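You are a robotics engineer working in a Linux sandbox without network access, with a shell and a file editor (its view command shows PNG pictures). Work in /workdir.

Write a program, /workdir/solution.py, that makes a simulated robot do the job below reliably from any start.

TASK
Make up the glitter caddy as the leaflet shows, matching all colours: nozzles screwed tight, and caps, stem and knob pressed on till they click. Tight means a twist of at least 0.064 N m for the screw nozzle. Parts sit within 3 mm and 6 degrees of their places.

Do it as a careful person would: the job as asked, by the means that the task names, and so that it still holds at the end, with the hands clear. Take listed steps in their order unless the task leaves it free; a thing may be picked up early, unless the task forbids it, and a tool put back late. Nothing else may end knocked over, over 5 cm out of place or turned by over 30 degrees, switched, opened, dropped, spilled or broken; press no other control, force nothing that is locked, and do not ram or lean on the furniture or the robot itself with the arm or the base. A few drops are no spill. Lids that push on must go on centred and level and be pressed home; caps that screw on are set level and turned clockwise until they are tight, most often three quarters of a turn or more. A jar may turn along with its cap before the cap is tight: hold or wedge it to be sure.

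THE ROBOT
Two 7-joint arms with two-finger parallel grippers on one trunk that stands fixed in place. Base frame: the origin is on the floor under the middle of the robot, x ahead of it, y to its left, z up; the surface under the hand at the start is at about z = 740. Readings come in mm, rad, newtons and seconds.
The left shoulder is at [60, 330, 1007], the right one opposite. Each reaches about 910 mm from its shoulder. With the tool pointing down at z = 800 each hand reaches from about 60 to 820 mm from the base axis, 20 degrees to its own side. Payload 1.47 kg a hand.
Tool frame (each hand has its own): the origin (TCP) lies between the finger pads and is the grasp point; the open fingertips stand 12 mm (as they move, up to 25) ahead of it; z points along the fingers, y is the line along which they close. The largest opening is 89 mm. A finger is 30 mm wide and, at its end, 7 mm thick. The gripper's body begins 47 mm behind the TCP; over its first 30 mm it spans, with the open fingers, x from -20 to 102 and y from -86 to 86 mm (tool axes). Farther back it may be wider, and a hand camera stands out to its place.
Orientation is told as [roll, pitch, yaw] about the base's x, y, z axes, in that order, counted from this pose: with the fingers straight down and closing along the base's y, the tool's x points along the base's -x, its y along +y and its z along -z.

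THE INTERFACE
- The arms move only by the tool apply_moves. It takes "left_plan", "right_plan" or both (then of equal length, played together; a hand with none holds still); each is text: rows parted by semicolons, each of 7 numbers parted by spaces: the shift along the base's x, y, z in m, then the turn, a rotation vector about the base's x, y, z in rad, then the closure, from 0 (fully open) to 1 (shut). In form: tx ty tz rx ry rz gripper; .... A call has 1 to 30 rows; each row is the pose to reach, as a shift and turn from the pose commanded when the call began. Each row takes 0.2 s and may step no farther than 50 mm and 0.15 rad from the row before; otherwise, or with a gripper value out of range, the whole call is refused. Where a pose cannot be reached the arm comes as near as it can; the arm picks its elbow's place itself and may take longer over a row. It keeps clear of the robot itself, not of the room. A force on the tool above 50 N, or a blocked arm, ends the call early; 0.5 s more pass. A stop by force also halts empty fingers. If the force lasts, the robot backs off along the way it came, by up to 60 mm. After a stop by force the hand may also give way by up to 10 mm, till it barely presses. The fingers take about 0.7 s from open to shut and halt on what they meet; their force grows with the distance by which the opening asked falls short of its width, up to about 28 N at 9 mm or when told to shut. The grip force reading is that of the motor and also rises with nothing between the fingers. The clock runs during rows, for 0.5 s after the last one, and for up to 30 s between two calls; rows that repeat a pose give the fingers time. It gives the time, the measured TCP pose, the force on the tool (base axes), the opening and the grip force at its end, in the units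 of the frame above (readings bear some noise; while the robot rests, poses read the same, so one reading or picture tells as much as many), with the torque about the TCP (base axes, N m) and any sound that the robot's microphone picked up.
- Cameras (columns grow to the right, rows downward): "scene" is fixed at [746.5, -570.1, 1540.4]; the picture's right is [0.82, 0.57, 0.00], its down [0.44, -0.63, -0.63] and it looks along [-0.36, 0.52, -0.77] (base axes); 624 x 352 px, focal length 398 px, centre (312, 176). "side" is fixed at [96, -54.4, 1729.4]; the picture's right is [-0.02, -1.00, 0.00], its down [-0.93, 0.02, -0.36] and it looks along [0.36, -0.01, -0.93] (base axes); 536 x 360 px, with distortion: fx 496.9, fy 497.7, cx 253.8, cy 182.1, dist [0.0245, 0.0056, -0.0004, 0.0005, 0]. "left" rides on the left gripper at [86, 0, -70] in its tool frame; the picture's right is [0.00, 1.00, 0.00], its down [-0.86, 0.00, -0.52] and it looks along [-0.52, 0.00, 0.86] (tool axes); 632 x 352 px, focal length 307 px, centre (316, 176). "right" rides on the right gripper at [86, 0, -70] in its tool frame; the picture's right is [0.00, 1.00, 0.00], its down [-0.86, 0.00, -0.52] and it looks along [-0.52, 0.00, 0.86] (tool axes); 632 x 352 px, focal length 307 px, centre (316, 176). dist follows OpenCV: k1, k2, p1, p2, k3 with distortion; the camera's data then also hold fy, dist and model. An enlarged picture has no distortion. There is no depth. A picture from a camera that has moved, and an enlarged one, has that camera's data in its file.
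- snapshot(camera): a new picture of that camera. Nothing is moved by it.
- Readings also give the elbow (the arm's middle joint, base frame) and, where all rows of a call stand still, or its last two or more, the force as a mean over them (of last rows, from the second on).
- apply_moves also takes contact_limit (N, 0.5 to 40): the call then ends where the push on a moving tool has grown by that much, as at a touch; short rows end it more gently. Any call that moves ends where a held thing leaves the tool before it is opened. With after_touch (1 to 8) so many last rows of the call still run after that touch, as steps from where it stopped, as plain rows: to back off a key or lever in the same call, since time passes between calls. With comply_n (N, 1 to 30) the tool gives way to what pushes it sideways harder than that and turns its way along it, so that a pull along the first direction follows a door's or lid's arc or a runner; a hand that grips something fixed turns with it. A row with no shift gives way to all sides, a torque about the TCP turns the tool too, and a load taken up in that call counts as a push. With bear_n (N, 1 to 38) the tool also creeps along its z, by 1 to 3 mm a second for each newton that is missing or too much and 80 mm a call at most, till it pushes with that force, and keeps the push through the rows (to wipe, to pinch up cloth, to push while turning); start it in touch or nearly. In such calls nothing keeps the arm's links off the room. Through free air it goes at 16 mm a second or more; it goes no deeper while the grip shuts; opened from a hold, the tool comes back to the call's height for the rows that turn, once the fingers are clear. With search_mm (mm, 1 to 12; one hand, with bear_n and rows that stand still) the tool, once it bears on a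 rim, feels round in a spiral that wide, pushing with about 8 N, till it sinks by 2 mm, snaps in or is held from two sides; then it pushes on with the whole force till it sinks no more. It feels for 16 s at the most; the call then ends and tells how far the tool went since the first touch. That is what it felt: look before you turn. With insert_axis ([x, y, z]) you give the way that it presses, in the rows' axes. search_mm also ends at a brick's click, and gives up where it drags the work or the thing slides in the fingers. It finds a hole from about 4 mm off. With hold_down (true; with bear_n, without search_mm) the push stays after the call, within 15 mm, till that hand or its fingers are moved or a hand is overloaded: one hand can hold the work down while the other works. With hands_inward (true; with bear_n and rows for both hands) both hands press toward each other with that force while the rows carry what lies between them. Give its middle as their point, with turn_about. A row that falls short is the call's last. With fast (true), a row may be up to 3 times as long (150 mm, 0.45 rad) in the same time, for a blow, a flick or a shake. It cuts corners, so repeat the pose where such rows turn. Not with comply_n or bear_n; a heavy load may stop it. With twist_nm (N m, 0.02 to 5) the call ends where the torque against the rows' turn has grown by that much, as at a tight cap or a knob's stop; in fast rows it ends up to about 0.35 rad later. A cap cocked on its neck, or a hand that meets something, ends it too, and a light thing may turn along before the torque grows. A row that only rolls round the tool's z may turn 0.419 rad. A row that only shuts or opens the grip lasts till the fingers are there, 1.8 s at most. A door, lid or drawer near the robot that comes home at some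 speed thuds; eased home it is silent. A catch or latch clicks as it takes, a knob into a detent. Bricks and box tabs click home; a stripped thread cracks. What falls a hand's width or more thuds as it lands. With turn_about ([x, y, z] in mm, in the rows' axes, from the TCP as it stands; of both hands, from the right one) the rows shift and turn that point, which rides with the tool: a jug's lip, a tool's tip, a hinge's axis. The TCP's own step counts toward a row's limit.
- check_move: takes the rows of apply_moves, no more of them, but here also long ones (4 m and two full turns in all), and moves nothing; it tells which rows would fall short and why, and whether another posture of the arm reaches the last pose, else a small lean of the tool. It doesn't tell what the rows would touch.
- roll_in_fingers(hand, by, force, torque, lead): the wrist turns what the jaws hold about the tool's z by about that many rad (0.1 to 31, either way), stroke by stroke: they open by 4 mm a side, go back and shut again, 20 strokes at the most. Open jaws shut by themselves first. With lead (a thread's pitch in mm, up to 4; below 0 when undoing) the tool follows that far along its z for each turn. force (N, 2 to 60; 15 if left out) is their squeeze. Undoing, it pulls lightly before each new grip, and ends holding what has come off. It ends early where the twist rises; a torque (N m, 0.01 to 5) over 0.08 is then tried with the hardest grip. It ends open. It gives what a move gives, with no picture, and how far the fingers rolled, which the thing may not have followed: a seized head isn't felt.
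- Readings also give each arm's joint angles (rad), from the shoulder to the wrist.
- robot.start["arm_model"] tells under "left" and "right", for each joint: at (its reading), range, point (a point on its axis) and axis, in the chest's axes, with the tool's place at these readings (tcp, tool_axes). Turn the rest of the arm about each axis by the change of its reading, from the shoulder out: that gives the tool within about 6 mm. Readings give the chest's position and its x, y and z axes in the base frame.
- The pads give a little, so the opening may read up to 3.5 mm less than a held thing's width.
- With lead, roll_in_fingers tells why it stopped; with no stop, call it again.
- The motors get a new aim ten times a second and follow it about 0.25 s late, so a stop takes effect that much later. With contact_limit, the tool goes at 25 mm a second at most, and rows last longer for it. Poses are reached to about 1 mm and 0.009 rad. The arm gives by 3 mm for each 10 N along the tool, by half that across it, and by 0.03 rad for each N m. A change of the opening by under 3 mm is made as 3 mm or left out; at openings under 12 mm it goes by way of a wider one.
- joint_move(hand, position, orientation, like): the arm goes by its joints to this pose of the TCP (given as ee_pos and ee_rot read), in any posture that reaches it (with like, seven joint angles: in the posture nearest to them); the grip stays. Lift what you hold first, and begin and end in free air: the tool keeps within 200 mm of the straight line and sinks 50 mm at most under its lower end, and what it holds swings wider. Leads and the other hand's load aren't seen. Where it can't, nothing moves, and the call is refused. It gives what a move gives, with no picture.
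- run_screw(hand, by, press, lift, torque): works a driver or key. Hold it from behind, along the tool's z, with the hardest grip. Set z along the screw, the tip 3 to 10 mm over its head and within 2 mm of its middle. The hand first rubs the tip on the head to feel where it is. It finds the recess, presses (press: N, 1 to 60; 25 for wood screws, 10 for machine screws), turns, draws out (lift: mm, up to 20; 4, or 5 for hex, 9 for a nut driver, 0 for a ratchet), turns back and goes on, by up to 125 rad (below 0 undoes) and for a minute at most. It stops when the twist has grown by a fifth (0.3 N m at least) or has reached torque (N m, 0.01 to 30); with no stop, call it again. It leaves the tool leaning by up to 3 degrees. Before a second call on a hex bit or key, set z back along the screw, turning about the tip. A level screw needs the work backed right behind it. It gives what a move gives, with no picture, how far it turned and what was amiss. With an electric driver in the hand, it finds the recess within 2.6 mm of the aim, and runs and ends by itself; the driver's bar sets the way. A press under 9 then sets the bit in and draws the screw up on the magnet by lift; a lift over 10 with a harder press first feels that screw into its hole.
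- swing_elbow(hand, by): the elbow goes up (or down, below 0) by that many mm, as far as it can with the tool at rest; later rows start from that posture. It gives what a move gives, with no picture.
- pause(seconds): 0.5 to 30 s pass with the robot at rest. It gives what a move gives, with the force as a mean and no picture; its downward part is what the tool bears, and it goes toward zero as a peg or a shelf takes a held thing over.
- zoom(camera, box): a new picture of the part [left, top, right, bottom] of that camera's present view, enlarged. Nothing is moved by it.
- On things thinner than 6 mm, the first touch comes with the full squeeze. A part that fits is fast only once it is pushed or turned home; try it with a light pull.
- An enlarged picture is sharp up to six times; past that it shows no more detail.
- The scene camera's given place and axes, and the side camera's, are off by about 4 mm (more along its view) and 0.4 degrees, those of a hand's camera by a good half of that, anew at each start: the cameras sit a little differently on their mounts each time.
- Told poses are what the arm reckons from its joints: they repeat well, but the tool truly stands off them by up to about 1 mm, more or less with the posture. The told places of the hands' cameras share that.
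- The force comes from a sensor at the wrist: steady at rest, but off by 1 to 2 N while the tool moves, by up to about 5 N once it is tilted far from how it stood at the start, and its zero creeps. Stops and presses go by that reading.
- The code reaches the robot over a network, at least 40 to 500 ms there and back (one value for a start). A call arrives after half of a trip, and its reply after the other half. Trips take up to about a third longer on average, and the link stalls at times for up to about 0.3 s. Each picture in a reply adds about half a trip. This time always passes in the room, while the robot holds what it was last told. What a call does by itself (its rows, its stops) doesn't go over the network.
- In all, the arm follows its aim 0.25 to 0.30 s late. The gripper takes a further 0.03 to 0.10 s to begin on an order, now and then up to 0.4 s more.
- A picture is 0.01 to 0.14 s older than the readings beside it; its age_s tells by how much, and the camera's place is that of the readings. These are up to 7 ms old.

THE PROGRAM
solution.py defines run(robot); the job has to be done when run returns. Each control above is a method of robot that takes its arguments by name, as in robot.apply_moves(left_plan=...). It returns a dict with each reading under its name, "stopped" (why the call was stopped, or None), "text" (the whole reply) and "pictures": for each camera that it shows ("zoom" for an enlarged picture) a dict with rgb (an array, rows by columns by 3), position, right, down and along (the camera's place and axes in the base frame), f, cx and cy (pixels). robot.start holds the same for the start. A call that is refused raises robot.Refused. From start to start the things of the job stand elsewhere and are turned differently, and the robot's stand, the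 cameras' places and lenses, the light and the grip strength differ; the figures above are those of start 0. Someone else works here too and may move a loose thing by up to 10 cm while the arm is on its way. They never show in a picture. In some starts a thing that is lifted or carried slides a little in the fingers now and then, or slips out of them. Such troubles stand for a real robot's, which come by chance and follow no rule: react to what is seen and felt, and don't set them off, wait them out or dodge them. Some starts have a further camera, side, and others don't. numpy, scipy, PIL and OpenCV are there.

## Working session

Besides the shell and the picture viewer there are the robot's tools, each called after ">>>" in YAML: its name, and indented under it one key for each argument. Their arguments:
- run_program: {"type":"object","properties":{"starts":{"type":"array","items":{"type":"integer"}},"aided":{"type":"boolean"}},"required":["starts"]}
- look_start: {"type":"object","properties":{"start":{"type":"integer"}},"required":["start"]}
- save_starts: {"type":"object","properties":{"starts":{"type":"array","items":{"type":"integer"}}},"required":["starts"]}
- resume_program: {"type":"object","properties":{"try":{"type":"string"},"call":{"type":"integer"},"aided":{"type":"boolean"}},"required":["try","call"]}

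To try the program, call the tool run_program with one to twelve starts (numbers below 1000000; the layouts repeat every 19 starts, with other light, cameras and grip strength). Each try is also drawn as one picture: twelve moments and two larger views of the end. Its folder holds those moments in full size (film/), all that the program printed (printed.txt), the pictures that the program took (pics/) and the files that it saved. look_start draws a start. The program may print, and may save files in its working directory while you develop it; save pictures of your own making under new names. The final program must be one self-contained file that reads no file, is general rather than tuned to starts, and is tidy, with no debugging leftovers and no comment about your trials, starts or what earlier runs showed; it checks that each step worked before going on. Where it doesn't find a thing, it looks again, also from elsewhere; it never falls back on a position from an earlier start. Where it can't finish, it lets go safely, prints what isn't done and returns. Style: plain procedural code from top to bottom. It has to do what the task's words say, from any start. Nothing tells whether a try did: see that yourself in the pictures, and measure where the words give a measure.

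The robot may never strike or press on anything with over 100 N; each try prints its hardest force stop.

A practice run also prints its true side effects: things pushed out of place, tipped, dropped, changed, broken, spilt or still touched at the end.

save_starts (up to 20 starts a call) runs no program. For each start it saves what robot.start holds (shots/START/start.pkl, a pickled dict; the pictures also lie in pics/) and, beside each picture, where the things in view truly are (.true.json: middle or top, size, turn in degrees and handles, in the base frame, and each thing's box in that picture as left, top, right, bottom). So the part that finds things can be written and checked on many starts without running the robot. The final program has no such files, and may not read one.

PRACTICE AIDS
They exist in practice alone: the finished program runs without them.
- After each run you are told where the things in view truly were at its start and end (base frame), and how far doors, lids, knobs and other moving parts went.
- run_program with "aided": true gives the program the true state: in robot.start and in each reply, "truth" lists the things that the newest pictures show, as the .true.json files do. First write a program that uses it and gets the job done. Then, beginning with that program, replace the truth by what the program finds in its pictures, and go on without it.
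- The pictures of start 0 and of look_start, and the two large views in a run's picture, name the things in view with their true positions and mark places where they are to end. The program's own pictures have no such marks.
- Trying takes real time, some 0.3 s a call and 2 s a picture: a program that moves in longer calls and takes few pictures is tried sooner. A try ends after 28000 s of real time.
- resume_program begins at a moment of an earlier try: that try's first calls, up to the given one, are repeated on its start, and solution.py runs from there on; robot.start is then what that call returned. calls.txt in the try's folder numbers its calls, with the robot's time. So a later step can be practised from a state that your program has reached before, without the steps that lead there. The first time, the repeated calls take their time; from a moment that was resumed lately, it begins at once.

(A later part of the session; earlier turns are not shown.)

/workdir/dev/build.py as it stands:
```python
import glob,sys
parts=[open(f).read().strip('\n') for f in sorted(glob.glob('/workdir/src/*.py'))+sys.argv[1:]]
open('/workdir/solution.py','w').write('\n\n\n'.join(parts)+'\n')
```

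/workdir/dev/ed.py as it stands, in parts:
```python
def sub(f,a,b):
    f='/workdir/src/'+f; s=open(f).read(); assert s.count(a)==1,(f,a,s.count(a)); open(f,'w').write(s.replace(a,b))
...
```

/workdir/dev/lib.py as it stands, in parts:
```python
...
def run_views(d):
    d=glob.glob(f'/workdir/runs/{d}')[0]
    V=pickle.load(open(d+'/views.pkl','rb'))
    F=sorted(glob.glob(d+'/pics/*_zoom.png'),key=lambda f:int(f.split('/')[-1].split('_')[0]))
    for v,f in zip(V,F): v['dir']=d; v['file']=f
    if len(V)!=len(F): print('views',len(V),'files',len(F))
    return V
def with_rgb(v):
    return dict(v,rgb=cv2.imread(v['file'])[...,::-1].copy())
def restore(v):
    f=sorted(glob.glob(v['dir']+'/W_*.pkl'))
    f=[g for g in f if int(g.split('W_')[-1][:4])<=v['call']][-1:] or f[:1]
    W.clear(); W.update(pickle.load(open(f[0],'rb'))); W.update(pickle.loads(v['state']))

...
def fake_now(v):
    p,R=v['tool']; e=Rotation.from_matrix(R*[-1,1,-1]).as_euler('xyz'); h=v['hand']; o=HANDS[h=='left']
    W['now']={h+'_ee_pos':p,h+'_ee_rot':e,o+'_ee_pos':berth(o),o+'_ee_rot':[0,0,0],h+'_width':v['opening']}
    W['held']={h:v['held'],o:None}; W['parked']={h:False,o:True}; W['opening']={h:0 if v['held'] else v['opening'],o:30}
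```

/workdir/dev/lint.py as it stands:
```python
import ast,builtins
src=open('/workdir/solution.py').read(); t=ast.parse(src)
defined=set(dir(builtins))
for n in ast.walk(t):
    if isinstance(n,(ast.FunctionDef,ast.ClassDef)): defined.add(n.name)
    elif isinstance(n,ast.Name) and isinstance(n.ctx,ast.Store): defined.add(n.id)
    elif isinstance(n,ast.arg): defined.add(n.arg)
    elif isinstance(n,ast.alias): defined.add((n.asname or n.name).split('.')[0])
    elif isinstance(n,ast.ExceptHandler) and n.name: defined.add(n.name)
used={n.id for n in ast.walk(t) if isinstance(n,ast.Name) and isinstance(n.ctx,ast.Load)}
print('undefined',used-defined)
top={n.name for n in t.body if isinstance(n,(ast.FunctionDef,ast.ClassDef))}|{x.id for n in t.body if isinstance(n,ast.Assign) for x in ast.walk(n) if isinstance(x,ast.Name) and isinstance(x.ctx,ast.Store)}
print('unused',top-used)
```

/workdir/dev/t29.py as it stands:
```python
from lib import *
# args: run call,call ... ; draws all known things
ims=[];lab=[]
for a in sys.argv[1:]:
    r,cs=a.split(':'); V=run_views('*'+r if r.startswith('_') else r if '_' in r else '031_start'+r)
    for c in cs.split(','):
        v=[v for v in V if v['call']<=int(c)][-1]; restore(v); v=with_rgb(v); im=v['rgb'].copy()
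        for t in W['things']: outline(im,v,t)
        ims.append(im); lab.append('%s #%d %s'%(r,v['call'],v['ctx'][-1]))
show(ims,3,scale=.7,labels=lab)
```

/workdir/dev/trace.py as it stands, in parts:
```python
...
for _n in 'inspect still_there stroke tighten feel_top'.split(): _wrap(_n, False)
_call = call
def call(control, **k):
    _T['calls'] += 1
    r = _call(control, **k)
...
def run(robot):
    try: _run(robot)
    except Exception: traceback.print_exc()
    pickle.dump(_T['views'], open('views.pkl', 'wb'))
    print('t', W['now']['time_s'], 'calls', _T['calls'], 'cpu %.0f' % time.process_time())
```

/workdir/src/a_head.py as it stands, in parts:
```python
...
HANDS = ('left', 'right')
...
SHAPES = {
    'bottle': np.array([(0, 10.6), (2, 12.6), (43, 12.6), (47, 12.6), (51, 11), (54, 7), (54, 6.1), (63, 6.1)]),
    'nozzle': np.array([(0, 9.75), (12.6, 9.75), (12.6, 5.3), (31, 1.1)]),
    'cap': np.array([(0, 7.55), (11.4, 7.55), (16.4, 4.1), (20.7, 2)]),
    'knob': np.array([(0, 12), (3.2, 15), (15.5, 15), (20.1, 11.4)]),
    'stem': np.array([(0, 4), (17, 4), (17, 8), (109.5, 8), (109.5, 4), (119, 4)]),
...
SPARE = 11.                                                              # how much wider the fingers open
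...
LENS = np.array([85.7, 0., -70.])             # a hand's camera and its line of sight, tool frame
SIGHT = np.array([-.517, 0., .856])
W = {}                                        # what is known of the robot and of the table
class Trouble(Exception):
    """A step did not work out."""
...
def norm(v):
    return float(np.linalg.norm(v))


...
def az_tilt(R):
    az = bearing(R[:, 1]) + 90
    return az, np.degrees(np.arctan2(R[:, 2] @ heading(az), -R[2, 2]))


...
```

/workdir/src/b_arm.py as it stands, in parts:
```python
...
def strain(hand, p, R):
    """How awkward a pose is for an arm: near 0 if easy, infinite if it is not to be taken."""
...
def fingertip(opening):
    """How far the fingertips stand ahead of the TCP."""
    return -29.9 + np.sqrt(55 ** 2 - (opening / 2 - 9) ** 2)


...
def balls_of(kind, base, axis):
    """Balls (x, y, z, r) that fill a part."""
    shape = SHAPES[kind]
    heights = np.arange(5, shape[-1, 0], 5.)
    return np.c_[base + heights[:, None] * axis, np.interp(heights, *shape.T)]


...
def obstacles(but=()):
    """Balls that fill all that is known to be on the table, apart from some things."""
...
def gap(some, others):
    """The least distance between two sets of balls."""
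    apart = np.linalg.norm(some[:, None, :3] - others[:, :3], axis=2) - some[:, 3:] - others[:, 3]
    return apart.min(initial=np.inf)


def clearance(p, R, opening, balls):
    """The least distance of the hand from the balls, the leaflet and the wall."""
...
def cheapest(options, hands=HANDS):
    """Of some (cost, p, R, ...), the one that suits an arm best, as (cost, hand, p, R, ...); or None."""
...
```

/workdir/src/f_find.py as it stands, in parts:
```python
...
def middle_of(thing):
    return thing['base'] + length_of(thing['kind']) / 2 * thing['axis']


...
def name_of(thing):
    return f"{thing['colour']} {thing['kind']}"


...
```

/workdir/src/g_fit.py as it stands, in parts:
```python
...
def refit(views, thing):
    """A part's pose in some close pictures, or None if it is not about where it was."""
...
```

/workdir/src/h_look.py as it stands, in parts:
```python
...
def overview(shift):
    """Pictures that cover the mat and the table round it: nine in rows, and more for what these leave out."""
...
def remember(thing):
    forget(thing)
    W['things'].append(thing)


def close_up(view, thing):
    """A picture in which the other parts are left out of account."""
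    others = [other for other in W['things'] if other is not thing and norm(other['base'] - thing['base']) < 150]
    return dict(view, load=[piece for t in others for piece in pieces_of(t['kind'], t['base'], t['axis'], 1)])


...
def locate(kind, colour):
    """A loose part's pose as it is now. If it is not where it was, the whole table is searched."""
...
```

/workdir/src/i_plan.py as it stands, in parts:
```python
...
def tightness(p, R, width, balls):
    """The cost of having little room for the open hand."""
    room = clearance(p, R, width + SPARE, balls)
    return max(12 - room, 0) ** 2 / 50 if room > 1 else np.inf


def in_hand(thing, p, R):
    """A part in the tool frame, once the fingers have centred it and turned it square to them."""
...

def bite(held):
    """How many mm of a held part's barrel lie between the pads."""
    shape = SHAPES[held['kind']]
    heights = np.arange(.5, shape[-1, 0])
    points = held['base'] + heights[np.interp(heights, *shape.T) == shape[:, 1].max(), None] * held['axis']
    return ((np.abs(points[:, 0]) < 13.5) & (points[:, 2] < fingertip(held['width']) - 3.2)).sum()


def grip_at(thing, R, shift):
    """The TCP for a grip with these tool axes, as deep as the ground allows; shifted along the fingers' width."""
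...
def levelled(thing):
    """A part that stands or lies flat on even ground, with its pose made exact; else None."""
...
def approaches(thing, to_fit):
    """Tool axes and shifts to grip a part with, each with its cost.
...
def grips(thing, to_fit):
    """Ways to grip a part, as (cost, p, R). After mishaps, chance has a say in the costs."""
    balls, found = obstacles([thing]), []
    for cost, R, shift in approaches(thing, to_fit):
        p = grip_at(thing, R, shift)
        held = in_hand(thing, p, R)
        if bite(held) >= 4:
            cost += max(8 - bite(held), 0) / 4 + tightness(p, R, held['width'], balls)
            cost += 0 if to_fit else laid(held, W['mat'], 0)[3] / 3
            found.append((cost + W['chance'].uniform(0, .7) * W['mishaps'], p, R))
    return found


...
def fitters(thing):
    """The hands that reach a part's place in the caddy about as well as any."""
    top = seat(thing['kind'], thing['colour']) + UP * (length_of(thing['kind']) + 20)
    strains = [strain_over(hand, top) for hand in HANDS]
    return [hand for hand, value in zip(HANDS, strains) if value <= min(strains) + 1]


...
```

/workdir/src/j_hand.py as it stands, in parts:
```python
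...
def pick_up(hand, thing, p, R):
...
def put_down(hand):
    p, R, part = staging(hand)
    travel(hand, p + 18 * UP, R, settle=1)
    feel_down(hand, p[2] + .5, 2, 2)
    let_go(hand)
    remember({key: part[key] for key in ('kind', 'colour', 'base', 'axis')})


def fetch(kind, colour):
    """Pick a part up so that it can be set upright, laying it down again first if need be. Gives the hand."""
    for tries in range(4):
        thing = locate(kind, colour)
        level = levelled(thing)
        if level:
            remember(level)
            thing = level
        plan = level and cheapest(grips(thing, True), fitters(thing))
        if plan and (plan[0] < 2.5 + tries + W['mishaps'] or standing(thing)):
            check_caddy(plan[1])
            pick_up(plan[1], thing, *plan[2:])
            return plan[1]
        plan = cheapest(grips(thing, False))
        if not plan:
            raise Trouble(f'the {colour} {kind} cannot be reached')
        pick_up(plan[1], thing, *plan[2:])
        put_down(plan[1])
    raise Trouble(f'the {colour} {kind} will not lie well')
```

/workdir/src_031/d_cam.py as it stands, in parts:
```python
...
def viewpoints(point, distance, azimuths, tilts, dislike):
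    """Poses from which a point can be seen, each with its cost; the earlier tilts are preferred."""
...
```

```bash
cd /workdir/dev; cat > t40.py <<'E'
from lib import *
import time
# refit + feasibility of plans under the new rules
for s in map(int,sys.argv[1:]):
    V=run_views(f'031_start{s}')
    I=[v for v in V if v['ctx'][-1]=='inspect']; k=0; seen=set()
    while k+1<len(I):
        a,b=I[k],I[k+1]
        if norm(a['point']-b['point'])>0: k+=1; continue
        k+=2; restore(a); fake_now(b); W['shunned']=[]; W['mishaps']=0
        thing=min(W['things'],key=lambda t:norm(middle_of(t)-a['point']))
        if thing['kind']=='stem' or norm(middle_of(thing)-a['point'])>1: continue
        views=[close_up(with_rgb(v),thing) for v in (a,b)]
        t0=time.process_time()
        found=refit(views,thing)
        tr=[t['name'] for t in b['truth'] if norm(middle_of(found or thing)-t['centre'])<14]
        if found is None: print(s,b['call'],name_of(thing),'NONE',tr,flush=True); continue
        remember(found); level=levelled(found)
        if level: remember(level); found=level
        plan=level and cheapest(grips(found,True),fitters(found))
        txt='fit %.2f'%plan[0] if plan else 'nofit'
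        if not plan or plan[0]>2.5:
            plan=cheapest(grips(found,False)); txt+=' move %.2f'%plan[0] if plan else ' NOMOVE'
        print(s,b['call'],name_of(thing),txt,tr,'%.1fs'%(time.process_time()-t0),flush=True)
E
(timeout 560 python t40.py 64 65 66 67 68 69 > /tmp/a.txt 2>&1 &) ; timeout 560 python t40.py 70 71 72 73 74 75 > /tmp/b.txt 2>&1; sleep 5; cat /tmp/a.txt /tmp/b.txt | wc -l;  cat /tmp/a.txt /tmp/b.txt | grep -E 'NONE|NOMOVE|Error|Trace'; cat /tmp/a.txt /tmp/b.txt | grep -c move
```

```text
391
64 1305 white cap nofit NOMOVE [] 0.5s
65 548 red nozzle NONE ['nozzle cap']
65 567 red nozzle NONE ['nozzle cap']
65 588 red nozzle NONE ['nozzle cap']
65 1446 yellow cap NONE []
67 1343 white cap NONE []
68 1088 blue nozzle NONE []
68 1142 blue nozzle NONE ['nozzle cap']
69 267 blue bottle NONE []
69 354 green nozzle NONE ['nozzle cap']
69 373 green nozzle NONE ['nozzle cap']
69 391 green nozzle NONE []
69 413 green nozzle NONE ['nozzle cap']
69 435 green nozzle NONE ['nozzle cap']
69 608 green nozzle nofit NOMOVE ['screw nozzle', 'nozzle cap', 'screw nozzle'] 0.6s
69 617 green nozzle nofit NOMOVE ['screw nozzle', 'nozzle cap', 'screw nozzle'] 0.6s
71 232 red bottle NONE ['glitter bottle']
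71 297 purple bottle NONE []
71 525 green nozzle NONE ['glitter bottle']
71 540 green nozzle NONE ['glitter bottle']
71 557 green nozzle NONE ['glitter bottle']
71 571 green nozzle NONE ['glitter bottle']
72 536 yellow nozzle NONE ['nozzle cap']
72 562 yellow nozzle NONE []
159
```

```bash
cd /workdir/dev; grep -E '^64 13|^67 13[3-9]|^69 (26|27|28|6[0-3])|^71 (2|3)[0-9][0-9] |^65 14[3-9]' /tmp/a.txt /tmp/b.txt; python t29.py 64:1305 69:608,617 71:232 67:1343 65:1446
```

```text
/tmp/a.txt:64 130 red bottle nofit move 1.39 ['glitter bottle'] 2.7s
/tmp/a.txt:64 1305 white cap nofit NOMOVE [] 0.5s
/tmp/a.txt:64 1329 white cap fit 1.21 [] 0.4s
/tmp/a.txt:64 1376 purple cap fit 1.96 [] 0.4s
/tmp/a.txt:65 1446 yellow cap NONE []
/tmp/a.txt:65 1482 yellow cap nofit move 0.17 ['nozzle cap'] 0.4s
/tmp/a.txt:67 1330 white cap nofit move 1.78 [] 0.4s
/tmp/a.txt:67 1343 white cap NONE []
/tmp/a.txt:69 267 blue bottle NONE []
/tmp/a.txt:69 608 green nozzle nofit NOMOVE ['screw nozzle', 'nozzle cap', 'screw nozzle'] 0.6s
/tmp/a.txt:69 617 green nozzle nofit NOMOVE ['screw nozzle', 'nozzle cap', 'screw nozzle'] 0.6s
/tmp/a.txt:69 627 yellow nozzle fit 2.57 move 0.64 ['screw nozzle'] 0.6s
/tmp/b.txt:71 232 red bottle NONE ['glitter bottle']
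/tmp/b.txt:71 265 white bottle fit 0.40 ['glitter bottle'] 2.7s
/tmp/b.txt:71 297 purple bottle NONE []
```

View /tmp/m.png

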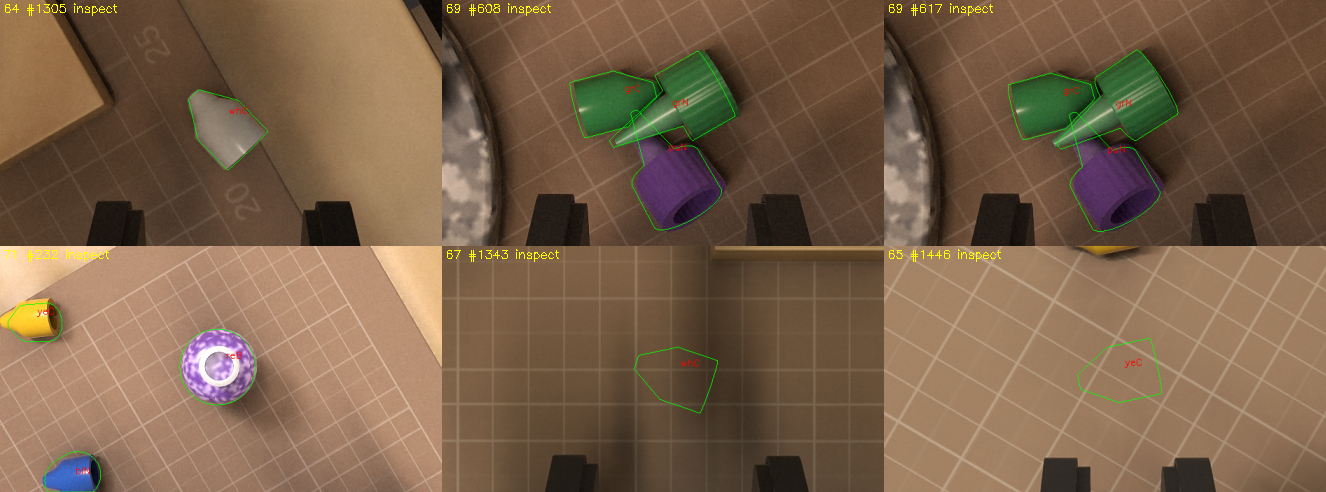

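```bash
cd /workdir/dev; cat > t41.py <<'E'
from lib import *
import collections
for s,c in ((64,1305),(69,608)):
    V=run_views(f'031_start{s}'); k=[i for i,v in enumerate(V) if v['call']==c][0]; a,b=V[k-1],V[k]
    restore(a); fake_now(b); W['shunned']=[]; W['mishaps']=0
    thing=min(W['things'],key=lambda t:norm(middle_of(t)-a['point']))
    found=refit([close_up(with_rgb(v),thing) for v in (a,b)],thing); remember(found)
    print(s,found,'mat',W['mat'],'block',W['block'],'caddy',W['caddy'],levelled(found))
    near=sorted(W['things'],key=lambda t:norm(middle_of(t)-middle_of(found)))[:4]
    for t in near:
        balls=obstacles([t]); st=collections.Counter(); rooms=[]
        for cost,R,shift in approaches(t,False):
            p=grip_at(t,R,shift); h=in_hand(t,p,R); room=clearance(p,R,h['width']+SPARE,balls)
            ok=bite(h)>=4; r=min(strain(x,p,R) for x in HANDS)<np.inf if ok else None
            st[(bool(ok),bool(room>1),r)]+=1
            if ok and r: rooms.append(room)
        print('  ',name_of(t),middle_of(t),dict(st),np.sort(rooms)[-5:])
E
python t41.py; grep -n -A28 'fit cap white' ../runs/031_start64/trace.txt | cut -c1-190 | head -50
```

```text
64 {'kind': 'cap', 'colour': 'white', 'base': array([245.31, 238.09, 753.55]), 'axis': array([ 0.26, -0.97,  0.  ]), 'share': np.float64(0.7105444386753113)} mat [398. 140. 746.] block [296. 184. 762.] caddy [443.89 137.61 328.32] {'kind': 'cap', 'colour': 'white', 'base': array([245.31, 238.09, 753.55]), 'axis': array([ 0.26, -0.97,  0.  ]), 'share': np.float64(0.7105444386753113)}
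   white cap [247.99 228.09 753.55] {(True, False, False): 30, (False, False, None): 174, (False, True, None): 126, (True, False, True): 14, (True, True, False): 16} [-18.34 -16.28 -16.1  -16.1  -16.1 ]
   wood stem [296.  184.  810.5] {(True, True, True): 98, (True, True, False): 22} [67.18 67.18 67.18 67.18 67.18]
   pink knob [247.83  21.2  756.05] {(True, True, True): 119, (True, False, True): 1} [47.08 50.4  50.4  51.6  51.6 ]
   blue cap [301.2  -31.01 753.55] {(True, True, True): 54, (False, True, None): 305, (False, False, None): 1} [37.97 38.95 38.95 40.13 40.13]
69 {'kind': 'nozzle', 'colour': 'green', 'base': array([ 398.05, -142.95,  758.4 ]), 'axis': array([-0.05,  0.97, -0.23]), 'share': np.float64(0.799009759871342)} mat [400.  -8. 746.] block None caddy [440.21  -9.68 330.06] None
   green nozzle [ 397.33 -127.89  754.82] {(True, False, True): 105, (False, False, None): 177, (True, False, False): 3, (False, True, None): 75} [-0.22 -0.22  0.01  0.01  0.1 ]
   purple nozzle [ 388.07 -119.87  753.61] {(True, False, True): 114, (False, False, None): 212, (False, True, None): 26, (True, False, False): 1, (True, True, True): 4, (True, True, False): 3} [0.96 1.05 1.05 1.34 4.79]
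   green cap [ 407.1  -117.62  753.55] {(True, False, True): 54, (False, False, None): 287, (False, True, None): 19} [-2.57 -2.57 -1.16 -1.16 -1.05]
   pink knob [ 268.65 -208.24  756.05] {(True, True, False): 61, (True, True, True): 59} [93.26 93.52 95.04 99.19 99.79]
722: 2330.2 #1280 fit cap white
723- 2341.2 #1288  = inspect <white cap [247.5 228.1 753.5] az-76 el0> []
724- 2341.2 #1288  pick_up left <white cap [247.5 228.1 753.5] az-76 el0> [251.1 233.5 776.1] R(104,-0,-12)
725- 2351.1 #1292   = still_there True 
726- 2355.3 #1295     . l conta=3.00 [250.5 233.2 792.6] F [-0.2 -0.5  0.3] Tz0.020 w 24.8 STOP stopped in row 5 (left hand): the force on the tool changed by as much as was asked; the c 
727- 2355.3 #1295   !! pick_up something is in the way of the white cap
728- 2355.3 #1295  free_hands
729- 2370.2 #1305  = inspect <white cap [248.  228.1 753.5] az-75 el0> []
730- 2370.2 #1305  pick_up left <white cap [248.  228.1 753.5] az-75 el0> [251.5 233.5 776.1] R(105,-0,-12)
731- 2379.6 #1309   = still_there True 
732- 2384.5 #1312     . l conta=3.00 [251.3 233.4 775.7] F [-0.2 -0.3  0.2] Tz0.016 w 24.8  
733- 2385.6 #1313     . l  [251.4 233.5 775.8] F [ 0.1 -0.1  0.4] Tz0.006 w 14.3  
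734- 2386.9 #1314  put_down left
735- 2407.7 #1318     . l conta=2 [496.1 -64.2 777.1] F [-0.1 -0.2  0.7] Tz0.020 w 14.0 STOP stopped in row 11 (left hand): the force on the tool changed by as much as was asked; the  
736- 2408.7 #1319     . l  [496.1 -64.2 777. ] F [0.1 0.  0. ] Tz0.010 w 25.1  
737- 2423.3 #1329  = inspect <white cap [496.4 -59.6 753.6] az60 el-2> []
738- 2423.3 #1329  check_caddy left
739- 2426.0 #1331    caddy [443.7 137.7 328.3] [('caddy', [444.0, 138.0, 762.0], -92.0, 0)]
740- 2426.0 #1331  pick_up left <white cap [496.4 -59.6 753.5] az60 el0> [499.9 -53.4 774.4] R(240,54,-0)
741- 2431.3 #1335   = still_there True 
742- 2437.0 #1338     . l conta=3.00 [499.6 -52.4 774. ] F [ 0.  -0.2  0.1] Tz0.003 w 25.1  
743- 2438.1 #1339     . l  [499.5 -52.4 774.1] F [ 0.1 -0.3  0.5] Tz-0.004 w 14.0  
744- 2439.4 #1340  set_on left
745- 2439.4 #1341     held [495.7 -59.2 778.2] []
746- 2446.8 #1346     held [491.8 164.1 867.6] []
747- 2453.4 #1349     . l conta=3.00 [511.2 153.4 843.7] F [ 0.2 -0.3  0.4] Tz0.004 w 14.0 STOP stopped in row 18 (left hand): the force on the tool changed by as much as was asked; the  
748- 2454.5 #1350    . l  [510.2 153.  843.9] F [ 0.  -0.4  0.3] Tz0.012 w 25.1  
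749- 2456.0 #1351  press_on cap white
750- 2456.0 #1351   check_caddy left
```

```bash
cd /workdir/dev; diff ../src_031/i_plan.py ../src/i_plan.py; grep -n -B3 -A14 'fit cap white' ../runs/031_start67/trace.txt | cut -c1-190 | head -40; python t29.py 64:1288,1292,1305,1309
```

```text
31c31
<     return ((np.abs(points[:, 0]) < 13.5) & (points[:, 2] < fingertip(held['width']) - 2)).sum()
---
>     return ((np.abs(points[:, 0]) < 13.5) & (points[:, 2] < fingertip(held['width']) - 3.2)).sum()
39c39
<         point = thing['base'] + HOLD_STANDING[kind] * UP
---
>         point = thing['base'] + HOLD_STANDING[kind] * thing['axis']
58,59c58,59
<     """A part that stands, or lies flat on even ground, with its pose made exact; else None."""
<     if standing(thing):
---
>     """A part that stands or lies flat on even ground, with its pose made exact; else None."""
>     if standing(thing) and thing['kind'] == 'stem':
60a61,62
>     if standing(thing):
>         return thing if np.ptp(ground(circle(thing['base'], SHAPES[thing['kind']][0, 1] + 2))) == 0 else None
73c75,76
<         return [(abs(tilt) / 30, frame(az, tilt), 0) for az in range(0, 360, 15) for tilt in (0, 15, -15, 30, -28)]
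---
>         return [(abs(tilt) / 30 + 30 * abs(heading(az + 90) @ thing['axis']), frame(az, tilt), 0)
>                 for az in range(0, 360, 15) for tilt in (0, 15, -15, 30, -28)]
763- 2287.1 #1319      . r  [478.7   6.3 868.8] F [-1.6  0.2 14.1] Tz-0.031 w 0.0  snap
764- 2287.9 #1320      . r  [479.5   5.5 870.1] F [-0.3  0.2 -0.6] Tz-0.030 w 0.0  
765- 2287.9 #1320   = push_home True 
766: 2289.5 #1321 fit cap white
767- 2305.6 #1330  = inspect <white cap [381.  142.3 753.6] az-19 el-2> []
768- 2305.6 #1330  pick_up left <white cap [381.  142.3 753.5] az-19 el0> [378.6 143.8 775.1] R(3,-12,-0)
769- 2312.7 #1334   = still_there False 
770- 2312.7 #1334   !! pick_up the white cap has moved
771- 2312.7 #1334  free_hands
772- 2325.7 #1343  = inspect None 
773- 2325.7 #1343  survey
774- 2325.7 #1343   check_caddy left
775- 2327.9 #1345     caddy [507.2  53.1 239.3] [('caddy', [507.0, 53.0, 762.0], 180.0, 0)]
776- 2356.5 #1368    things <pink knob [447.8 218.9 756. ] az0 el90> <purple cap [ 438.3 -172.4  753.5] az-135 el0> <wood stem [348.   86.  810.5] az0 el90>
777- 2356.5 #1368  survey
778- 2356.5 #1368   check_caddy right
779- 2360.8 #1371     caddy [507.1  53.2 239.6] [('caddy', [507.0, 53.0, 762.0], 180.0, 0)]
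780- 2402.1 #1398    things <pink knob [449.2 220.7 756. ] az0 el90> <purple cap [ 437.7 -173.5  753.2] az-150 el-28> <blue cap [336.2 -89.9 753.5] az180 el0> <white cap [368.4 197.9 753.2] 
```

View /tmp/m.png

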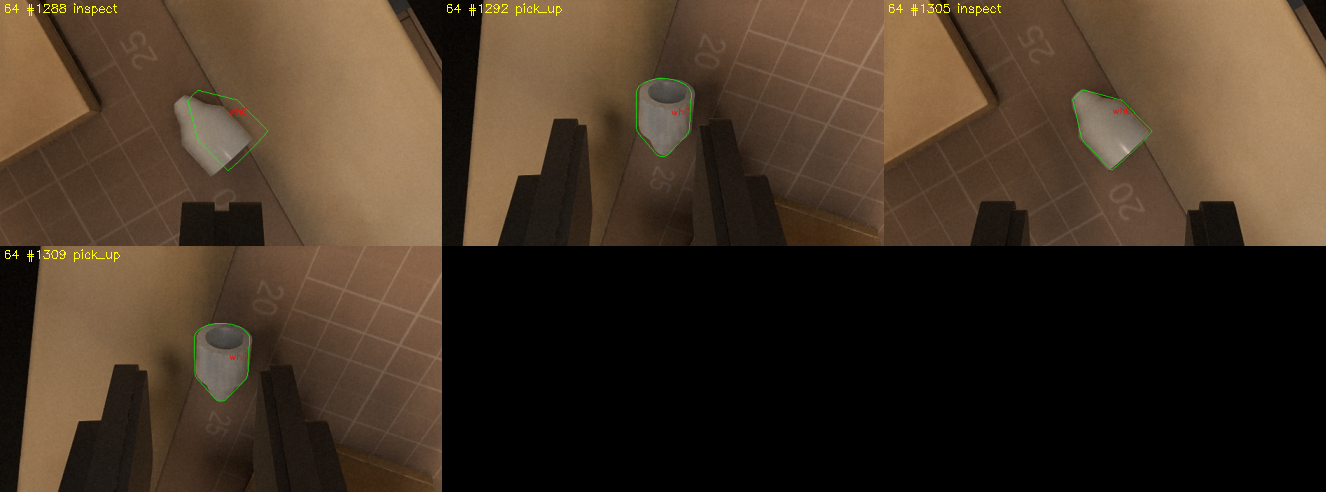

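```bash
cd /workdir/dev; cat ed.py; python - <<'E'
from ed import *
sub('i_plan.py','''def bite(held):
    """How many mm of a held part's barrel lie between the pads."""''','''def bite(held, depth):
    """How many mm of a held part's barrel lie between the pads, at least so deep."""''')
sub('i_plan.py',"fingertip(held['width']) - 3.2)).sum()","fingertip(held['width']) - depth)).sum()")
sub('i_plan.py','''        if bite(held) >= 4:
            cost += max(8 - bite(held), 0) / 4 + tightness(p, R, held['width'], balls)
''','''        firm = bite(held, 3.2)
        if firm >= 4 or not to_fit and bite(held, 2) >= 4:
            cost += max(8 - firm, 0) / 4 + 3 * (firm < 4) + tightness(p, R, held['width'], balls)
''')
sub('i_plan.py','''    """The cost of having little room for the open hand."""
    room = clearance(p, R, width + SPARE, balls)
    return max(12 - room, 0) ** 2 / 50 if room > 1 else np.inf''','''    """The cost of having little room for the open hand. After mishaps, less room will do."""
    room = clearance(p, R, width + SPARE, balls)
    return max(12 - room, 0) ** 2 / 50 if room > 1 - W['mishaps'] else np.inf''')
sub('j_hand.py','''def fetch(kind, colour):''','''def lay_elsewhere(thing):
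    """Lay a part down where there is room or, if it is hemmed in, the nearest one that is not."""
    for other in sorted(W['things'], key=lambda t: norm(middle_of(t) - middle_of(thing))):
        if other is not thing:
            if other['kind'] == 'stem' or gap(balls_of(other), balls_of(thing)) > 30:
                continue
            other = locate(other['kind'], other['colour'])
        plan = cheapest(grips(other, False))
        if plan:
            pick_up(plan[1], other, *plan[2:])
            return put_down(plan[1])
    raise Trouble(f'the {name_of(thing)} cannot be reached')


def fetch(kind, colour):''')
sub('j_hand.py','''        plan = cheapest(grips(thing, False))
        if not plan:
            raise Trouble(f'the {colour} {kind} cannot be reached')
        pick_up(plan[1], thing, *plan[2:])
        put_down(plan[1])
''','''        lay_elsewhere(thing)
''')
E
cd ..; grep -n 'balls_of(' src/*.py
```

```text
def sub(f,a,b):
    f='/workdir/src/'+f; s=open(f).read(); assert s.count(a)==1,(f,a,s.count(a)); open(f,'w').write(s.replace(a,b))
def between(f,a,b,new):
    f='/workdir/src/'+f; s=open(f).read(); i=s.index(a); j=s.index(b,i) if b else len(s); open(f,'w').write(s[:i]+new+s[j:])
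src/b_arm.py:91:def balls_of(kind, base, axis):
src/b_arm.py:110:    balls = [balls_of(t['kind'], t['base'], t['axis']) for t in things]
src/c_move.py:70:    return balls_of(part['kind'], p + R @ part['base'], R @ part['axis']) if part else np.empty((0, 4))
src/f_find.py:205:    return gap(*(balls_of(t['kind'], t['base'], t['axis']) for t in (one, other))) < -7
src/i_plan.py:63:    outline = balls_of(thing['kind'], thing['base'], thing['axis'])[:, None, :3] + circle(STILL, 7, UP, 8)
src/j_hand.py:37:    width, balls = in_hand(thing, p, R)['width'], balls_of(thing['kind'], thing['base'], thing['axis'])
src/j_hand.py:74:            if other['kind'] == 'stem' or gap(balls_of(other), balls_of(thing)) > 30:
```

```bash
cd /workdir/dev; python - <<'E'
from ed import *
sub('b_arm.py','''def balls_of(kind, base, axis):
    """Balls (x, y, z, r) that fill a part."""
    shape = SHAPES[kind]
    heights = np.arange(5, shape[-1, 0], 5.)
    return np.c_[base + heights[:, None] * axis, np.interp(heights, *shape.T)]''','''def balls_of(thing):
    """Balls (x, y, z, r) that fill a part."""
    shape = SHAPES[thing['kind']]
    heights = np.arange(5, shape[-1, 0], 5.)
    return np.c_[thing['base'] + heights[:, None] * thing['axis'], np.interp(heights, *shape.T)]''')
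sub('b_arm.py',"balls = [balls_of(t['kind'], t['base'], t['axis']) for t in things]","balls = [balls_of(thing) for thing in things]")
sub('c_move.py',"balls_of(part['kind'], p + R @ part['base'], R @ part['axis']) if part","balls_of(dict(part, base=p + R @ part['base'], axis=R @ part['axis'])) if part")
sub('f_find.py',"gap(*(balls_of(t['kind'], t['base'], t['axis']) for t in (one, other))) < -7","gap(balls_of(one), balls_of(other)) < -7")
sub('i_plan.py',"balls_of(thing['kind'], thing['base'], thing['axis'])[:, None","balls_of(thing)[:, None")
sub('j_hand.py',"balls_of(thing['kind'], thing['base'], thing['axis'])","balls_of(thing)")
E
sed -i 's/ok=bite(h)>=4/ok=bite(h,2)>=4/' t41.py; python t41.py
cat > t42.py <<'E'
from lib import *
# mock of overview with recorded pictures, to run the code path
V=run_views('031_start66'); U=[v for v in V if v['ctx'][-1]=='survey'][:9]
nxt=[v for v in V if v['call']>U[-1]['call']][0]; restore(nxt); fake_now(nxt); W['shunned']=[]
asked=[]
def look(point,distance,zoom,hands,az,tilts):
    best=cheapest(viewpoints(point,distance,az,tilts,None),hands)
    if not best: raise Trouble('x')
    _,h,p,R=best
    print('look',point-W['mat'],distance,h,np.round(az_tilt(R)))
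    v=with_rgb(U[0]); place=p+R@LENS; sight=R@SIGHT; right=R[:,1]
    return dict(v,hand=h,place=place,axes=np.column_stack([right,np.cross(sight,right),sight]),f=307*zoom,centre=np.array([315.5,175.5]),tool=(p,R),opening=89.)
print(U[0]['rgb'].shape if 'rgb' in U[0] else with_rgb(U[0])['rgb'].shape,U[0]['f'])
for sh in ((0,0,0),(20,60,0),(-20,-60,0),(50,0,0)):
    print(len(overview(np.array(sh))))
E
python t42.py
```

```text
64 {'kind': 'cap', 'colour': 'white', 'base': array([245.31, 238.09, 753.55]), 'axis': array([ 0.26, -0.97,  0.  ]), 'share': np.float64(0.7105444386753113)} mat [398. 140. 746.] block [296. 184. 762.] caddy [443.89 137.61 328.32] {'kind': 'cap', 'colour': 'white', 'base': array([245.31, 238.09, 753.55]), 'axis': array([ 0.26, -0.97,  0.  ]), 'share': np.float64(0.7105444386753113)}
   white cap [247.99 228.09 753.55] {(True, False, False): 38, (True, False, True): 23, (False, True, None): 113, (False, False, None): 157, (True, True, False): 29} [-16.1  -16.1  -16.1  -10.11   0.61]
   wood stem [296.  184.  810.5] {(True, True, True): 98, (True, True, False): 22} [67.18 67.18 67.18 67.18 67.18]
   pink knob [247.83  21.2  756.05] {(True, True, True): 119, (True, False, True): 1} [47.08 50.4  50.4  51.6  51.6 ]
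   blue cap [301.2  -31.01 753.55] {(True, True, True): 76, (False, True, None): 283, (False, False, None): 1} [40.04 40.1  40.1  40.13 40.13]
69 {'kind': 'nozzle', 'colour': 'green', 'base': array([ 398.05, -142.95,  758.4 ]), 'axis': array([-0.05,  0.97, -0.23]), 'share': np.float64(0.799009759871342)} mat [400.  -8. 746.] block None caddy [440.21  -9.68 330.06] None
   green nozzle [ 397.33 -127.89  754.82] {(True, False, True): 133, (False, False, None): 147, (True, False, False): 5, (False, True, None): 75} [-0.22 -0.22  0.01  0.01  0.1 ]
   purple nozzle [ 388.07 -119.87  753.61] {(True, False, True): 140, (False, False, None): 185, (False, True, None): 19, (True, False, False): 2, (True, True, True): 8, (True, True, False): 6} [1.97 1.97 2.3  2.3  4.79]
   green cap [ 407.1  -117.62  753.55] {(True, False, True): 76, (False, False, None): 265, (False, True, None): 19} [-2.57 -2.57 -1.16 -1.16 -1.05]
   pink knob [ 268.65 -208.24  756.05] {(True, True, False): 61, (True, True, True): 59} [93.26 93.52 95.04 99.19 99.79]
(352, 632, 3) 615.6992270972917Traceback (most recent call last):
  File "/workdir/src/c_move.py", line 5, in call
    reply = getattr(W['robot'], control)(**arguments)
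                    ~^^^^^^^^^
KeyError: 'robot'

During handling of the above exception, another exception occurred:

Traceback (most recent call last):
  File "/workdir/dev/t42.py", line 15, in <module>
    print(len(overview(np.array(sh))))
              ~~~~~~~~^^^^^^^^^^^^^^
  File "/workdir/src/h_look.py", line 42, in overview
    views += view_from_above(W['mat'] + shift + [x, y, 0])
             ~~~~~~~~~~~~~~~^^^^^^^^^^^^^^^^^^^^^^^^^^^^^^
  File "/workdir/src/h_look.py", line 27, in view_from_above
    return [look(point, distance, distance / 215, HANDS, azimuths, (31, 20, 10, 0, -10))]
            ~~~~^^^^^^^^^^^^^^^^^^^^^^^^^^^^^^^^^^^^^^^^^^^^^^^^^^^^^^^^^^^^^^^^^^^^^^^^
  File "/workdir/src/h_look.py", line 15, in look
    travel(hand, p, R, settle=2)
    ~~~~~~^^^^^^^^^^^^^^^^^^^^^^
  File "/workdir/src/c_move.py", line 159, in travel
    park(HANDS[hand == 'left'])
    ~~~~^^^^^^^^^^^^^^^^^^^^^^^
  File "/workdir/src/c_move.py", line 153, in park
    go(hand, berth(hand), frame(0))
    ~~^^^^^^^^^^^^^^^^^^^^^^^^^^^^^
  File "/workdir/src/c_move.py", line 141, in go
    follow(hand, rising, 0, opening)
    ~~~~~~^^^^^^^^^^^^^^^^^^^^^^^^^^
  File "/workdir/src/c_move.py", line 55, in follow
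    stopped = play(hand, rows + rows[-1:] * settle)
  File "/workdir/src/c_move.py", line 30, in play
    return call('apply_moves', **{hand + '_plan': plan_text(rows)}, **options)['stopped']
           ~~~~^^^^^^^^^^^^^^^^^^^^^^^^^^^^^^^^^^^^^^^^^^^^^^^^^^^^^^^^^^^^^^^
  File "/workdir/src/c_move.py", line 6, in call
    except W['robot'].Refused as refusal:
           ~^^^^^^^^^
KeyError: 'robot'
```

```bash
cd /workdir/dev; sed -i 's/^print(U\[0\].*/import lib; lib.look=look/' t42.py; python t42.py
```

```text
look [-165.  270.    0.] 430 left [0. 0.]
look [  0. 270.   0.] 430 left [ 0. 20.]
look [165. 270.   0.] 430 left [ 0. 31.]
look [165.   0.   0.] 430 right [ 0. 31.]
look [0. 0. 0.] 430 right [ 0. 31.]
look [-165.    0.    0.] 430 right [ 0. 31.]
look [-165. -270.    0.] 430 right [ 0. 10.]
look [   0. -270.    0.] 430 right [ 0. 20.]
look [ 165. -270.    0.] 430 right [ 0. 31.]
9
look [-145.  330.    0.] 430 left [ 0. 10.]
look [ 20. 330.   0.] 430 left [ 0. 20.]
look [185. 330.   0.] 430 left [ 0. 31.]
look [185.  60.   0.] 430 right [ 0. 31.]
look [20. 60.  0.] 430 right [ 0. 31.]
look [-145.   60.    0.] 430 right [ 0. 31.]
look [-145. -210.    0.] 430 right [ 0. 10.]
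look [  20. -210.    0.] 430 right [ 0. 31.]
look [ 185. -210.    0.] 430 right [ 0. 31.]
look [ -89.09 -432.73    0.  ] 430 right [ 0. 10.]
look [ 100. -440.    0.] 430 right [ 0. 31.]
11
look [-185.  210.    0.] 430 left [0. 0.]
look [-20. 210.   0.] 430 left [ 0. 20.]
look [145. 210.   0.] 430 left [ 0. 31.]
look [145. -60.   0.] 430 right [ 0. 31.]
look [-20. -60.   0.] 430 right [ 0. 31.]
look [-185.  -60.    0.] 430 right [ 0. 31.]
look [-185. -330.    0.] 430 right [0. 0.]
look [ -20. -330.    0.] 430 right [ 0. 20.]
look [ 145. -330.    0.] 430 right [ 0. 31.]
look [-123.64  432.73    0.  ] 430 left [ 0. 10.]
look [ 62.22 435.56   0.  ] 430 left [ 0. 31.]
look [210. 440.   0.] 430 left [ 0. 31.]
12
look [-115.  270.    0.] 430 left [ 0. 10.]
look [ 50. 270.   0.] 430 left [ 0. 31.]
look [215. 270.   0.] 430 left [ 0. 31.]
look [215.   0.   0.] 430 right [ 0. 31.]
look [50.  0.  0.] 430 right [ 0. 31.]
look [-115.    0.    0.] 430 right [ 0. 31.]
look [-115. -270.    0.] 430 right [ 0. 10.]
look [  50. -270.    0.] 430 right [ 0. 31.]
look [ 215. -270.    0.] 430 right [ 0. 31.]
9
```

```bash
cd /workdir; python - <<'E'
s=open('dev/trace.py').read()
if 'Cap(' not in s:
    s=s.replace("_call = call\ndef call(control, **k):\n","class Cap(BaseException): pass\n_call = call\ndef call(control, **k):\n    if W['now']['time_s'] > 2750: raise Cap()\n")
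    s=s.replace("    except Exception: traceback.print_exc()","    except Cap: print('CAPPED')\n    except Exception: traceback.print_exc()")
    open('dev/trace.py','w').write(s)
E
python dev/build.py; python dev/lint.py; python dev/build.py dev/trace.py; python -c "import ast;ast.parse(open('solution.py').read())"
```

```text
undefined set()
unused {'run'}
```

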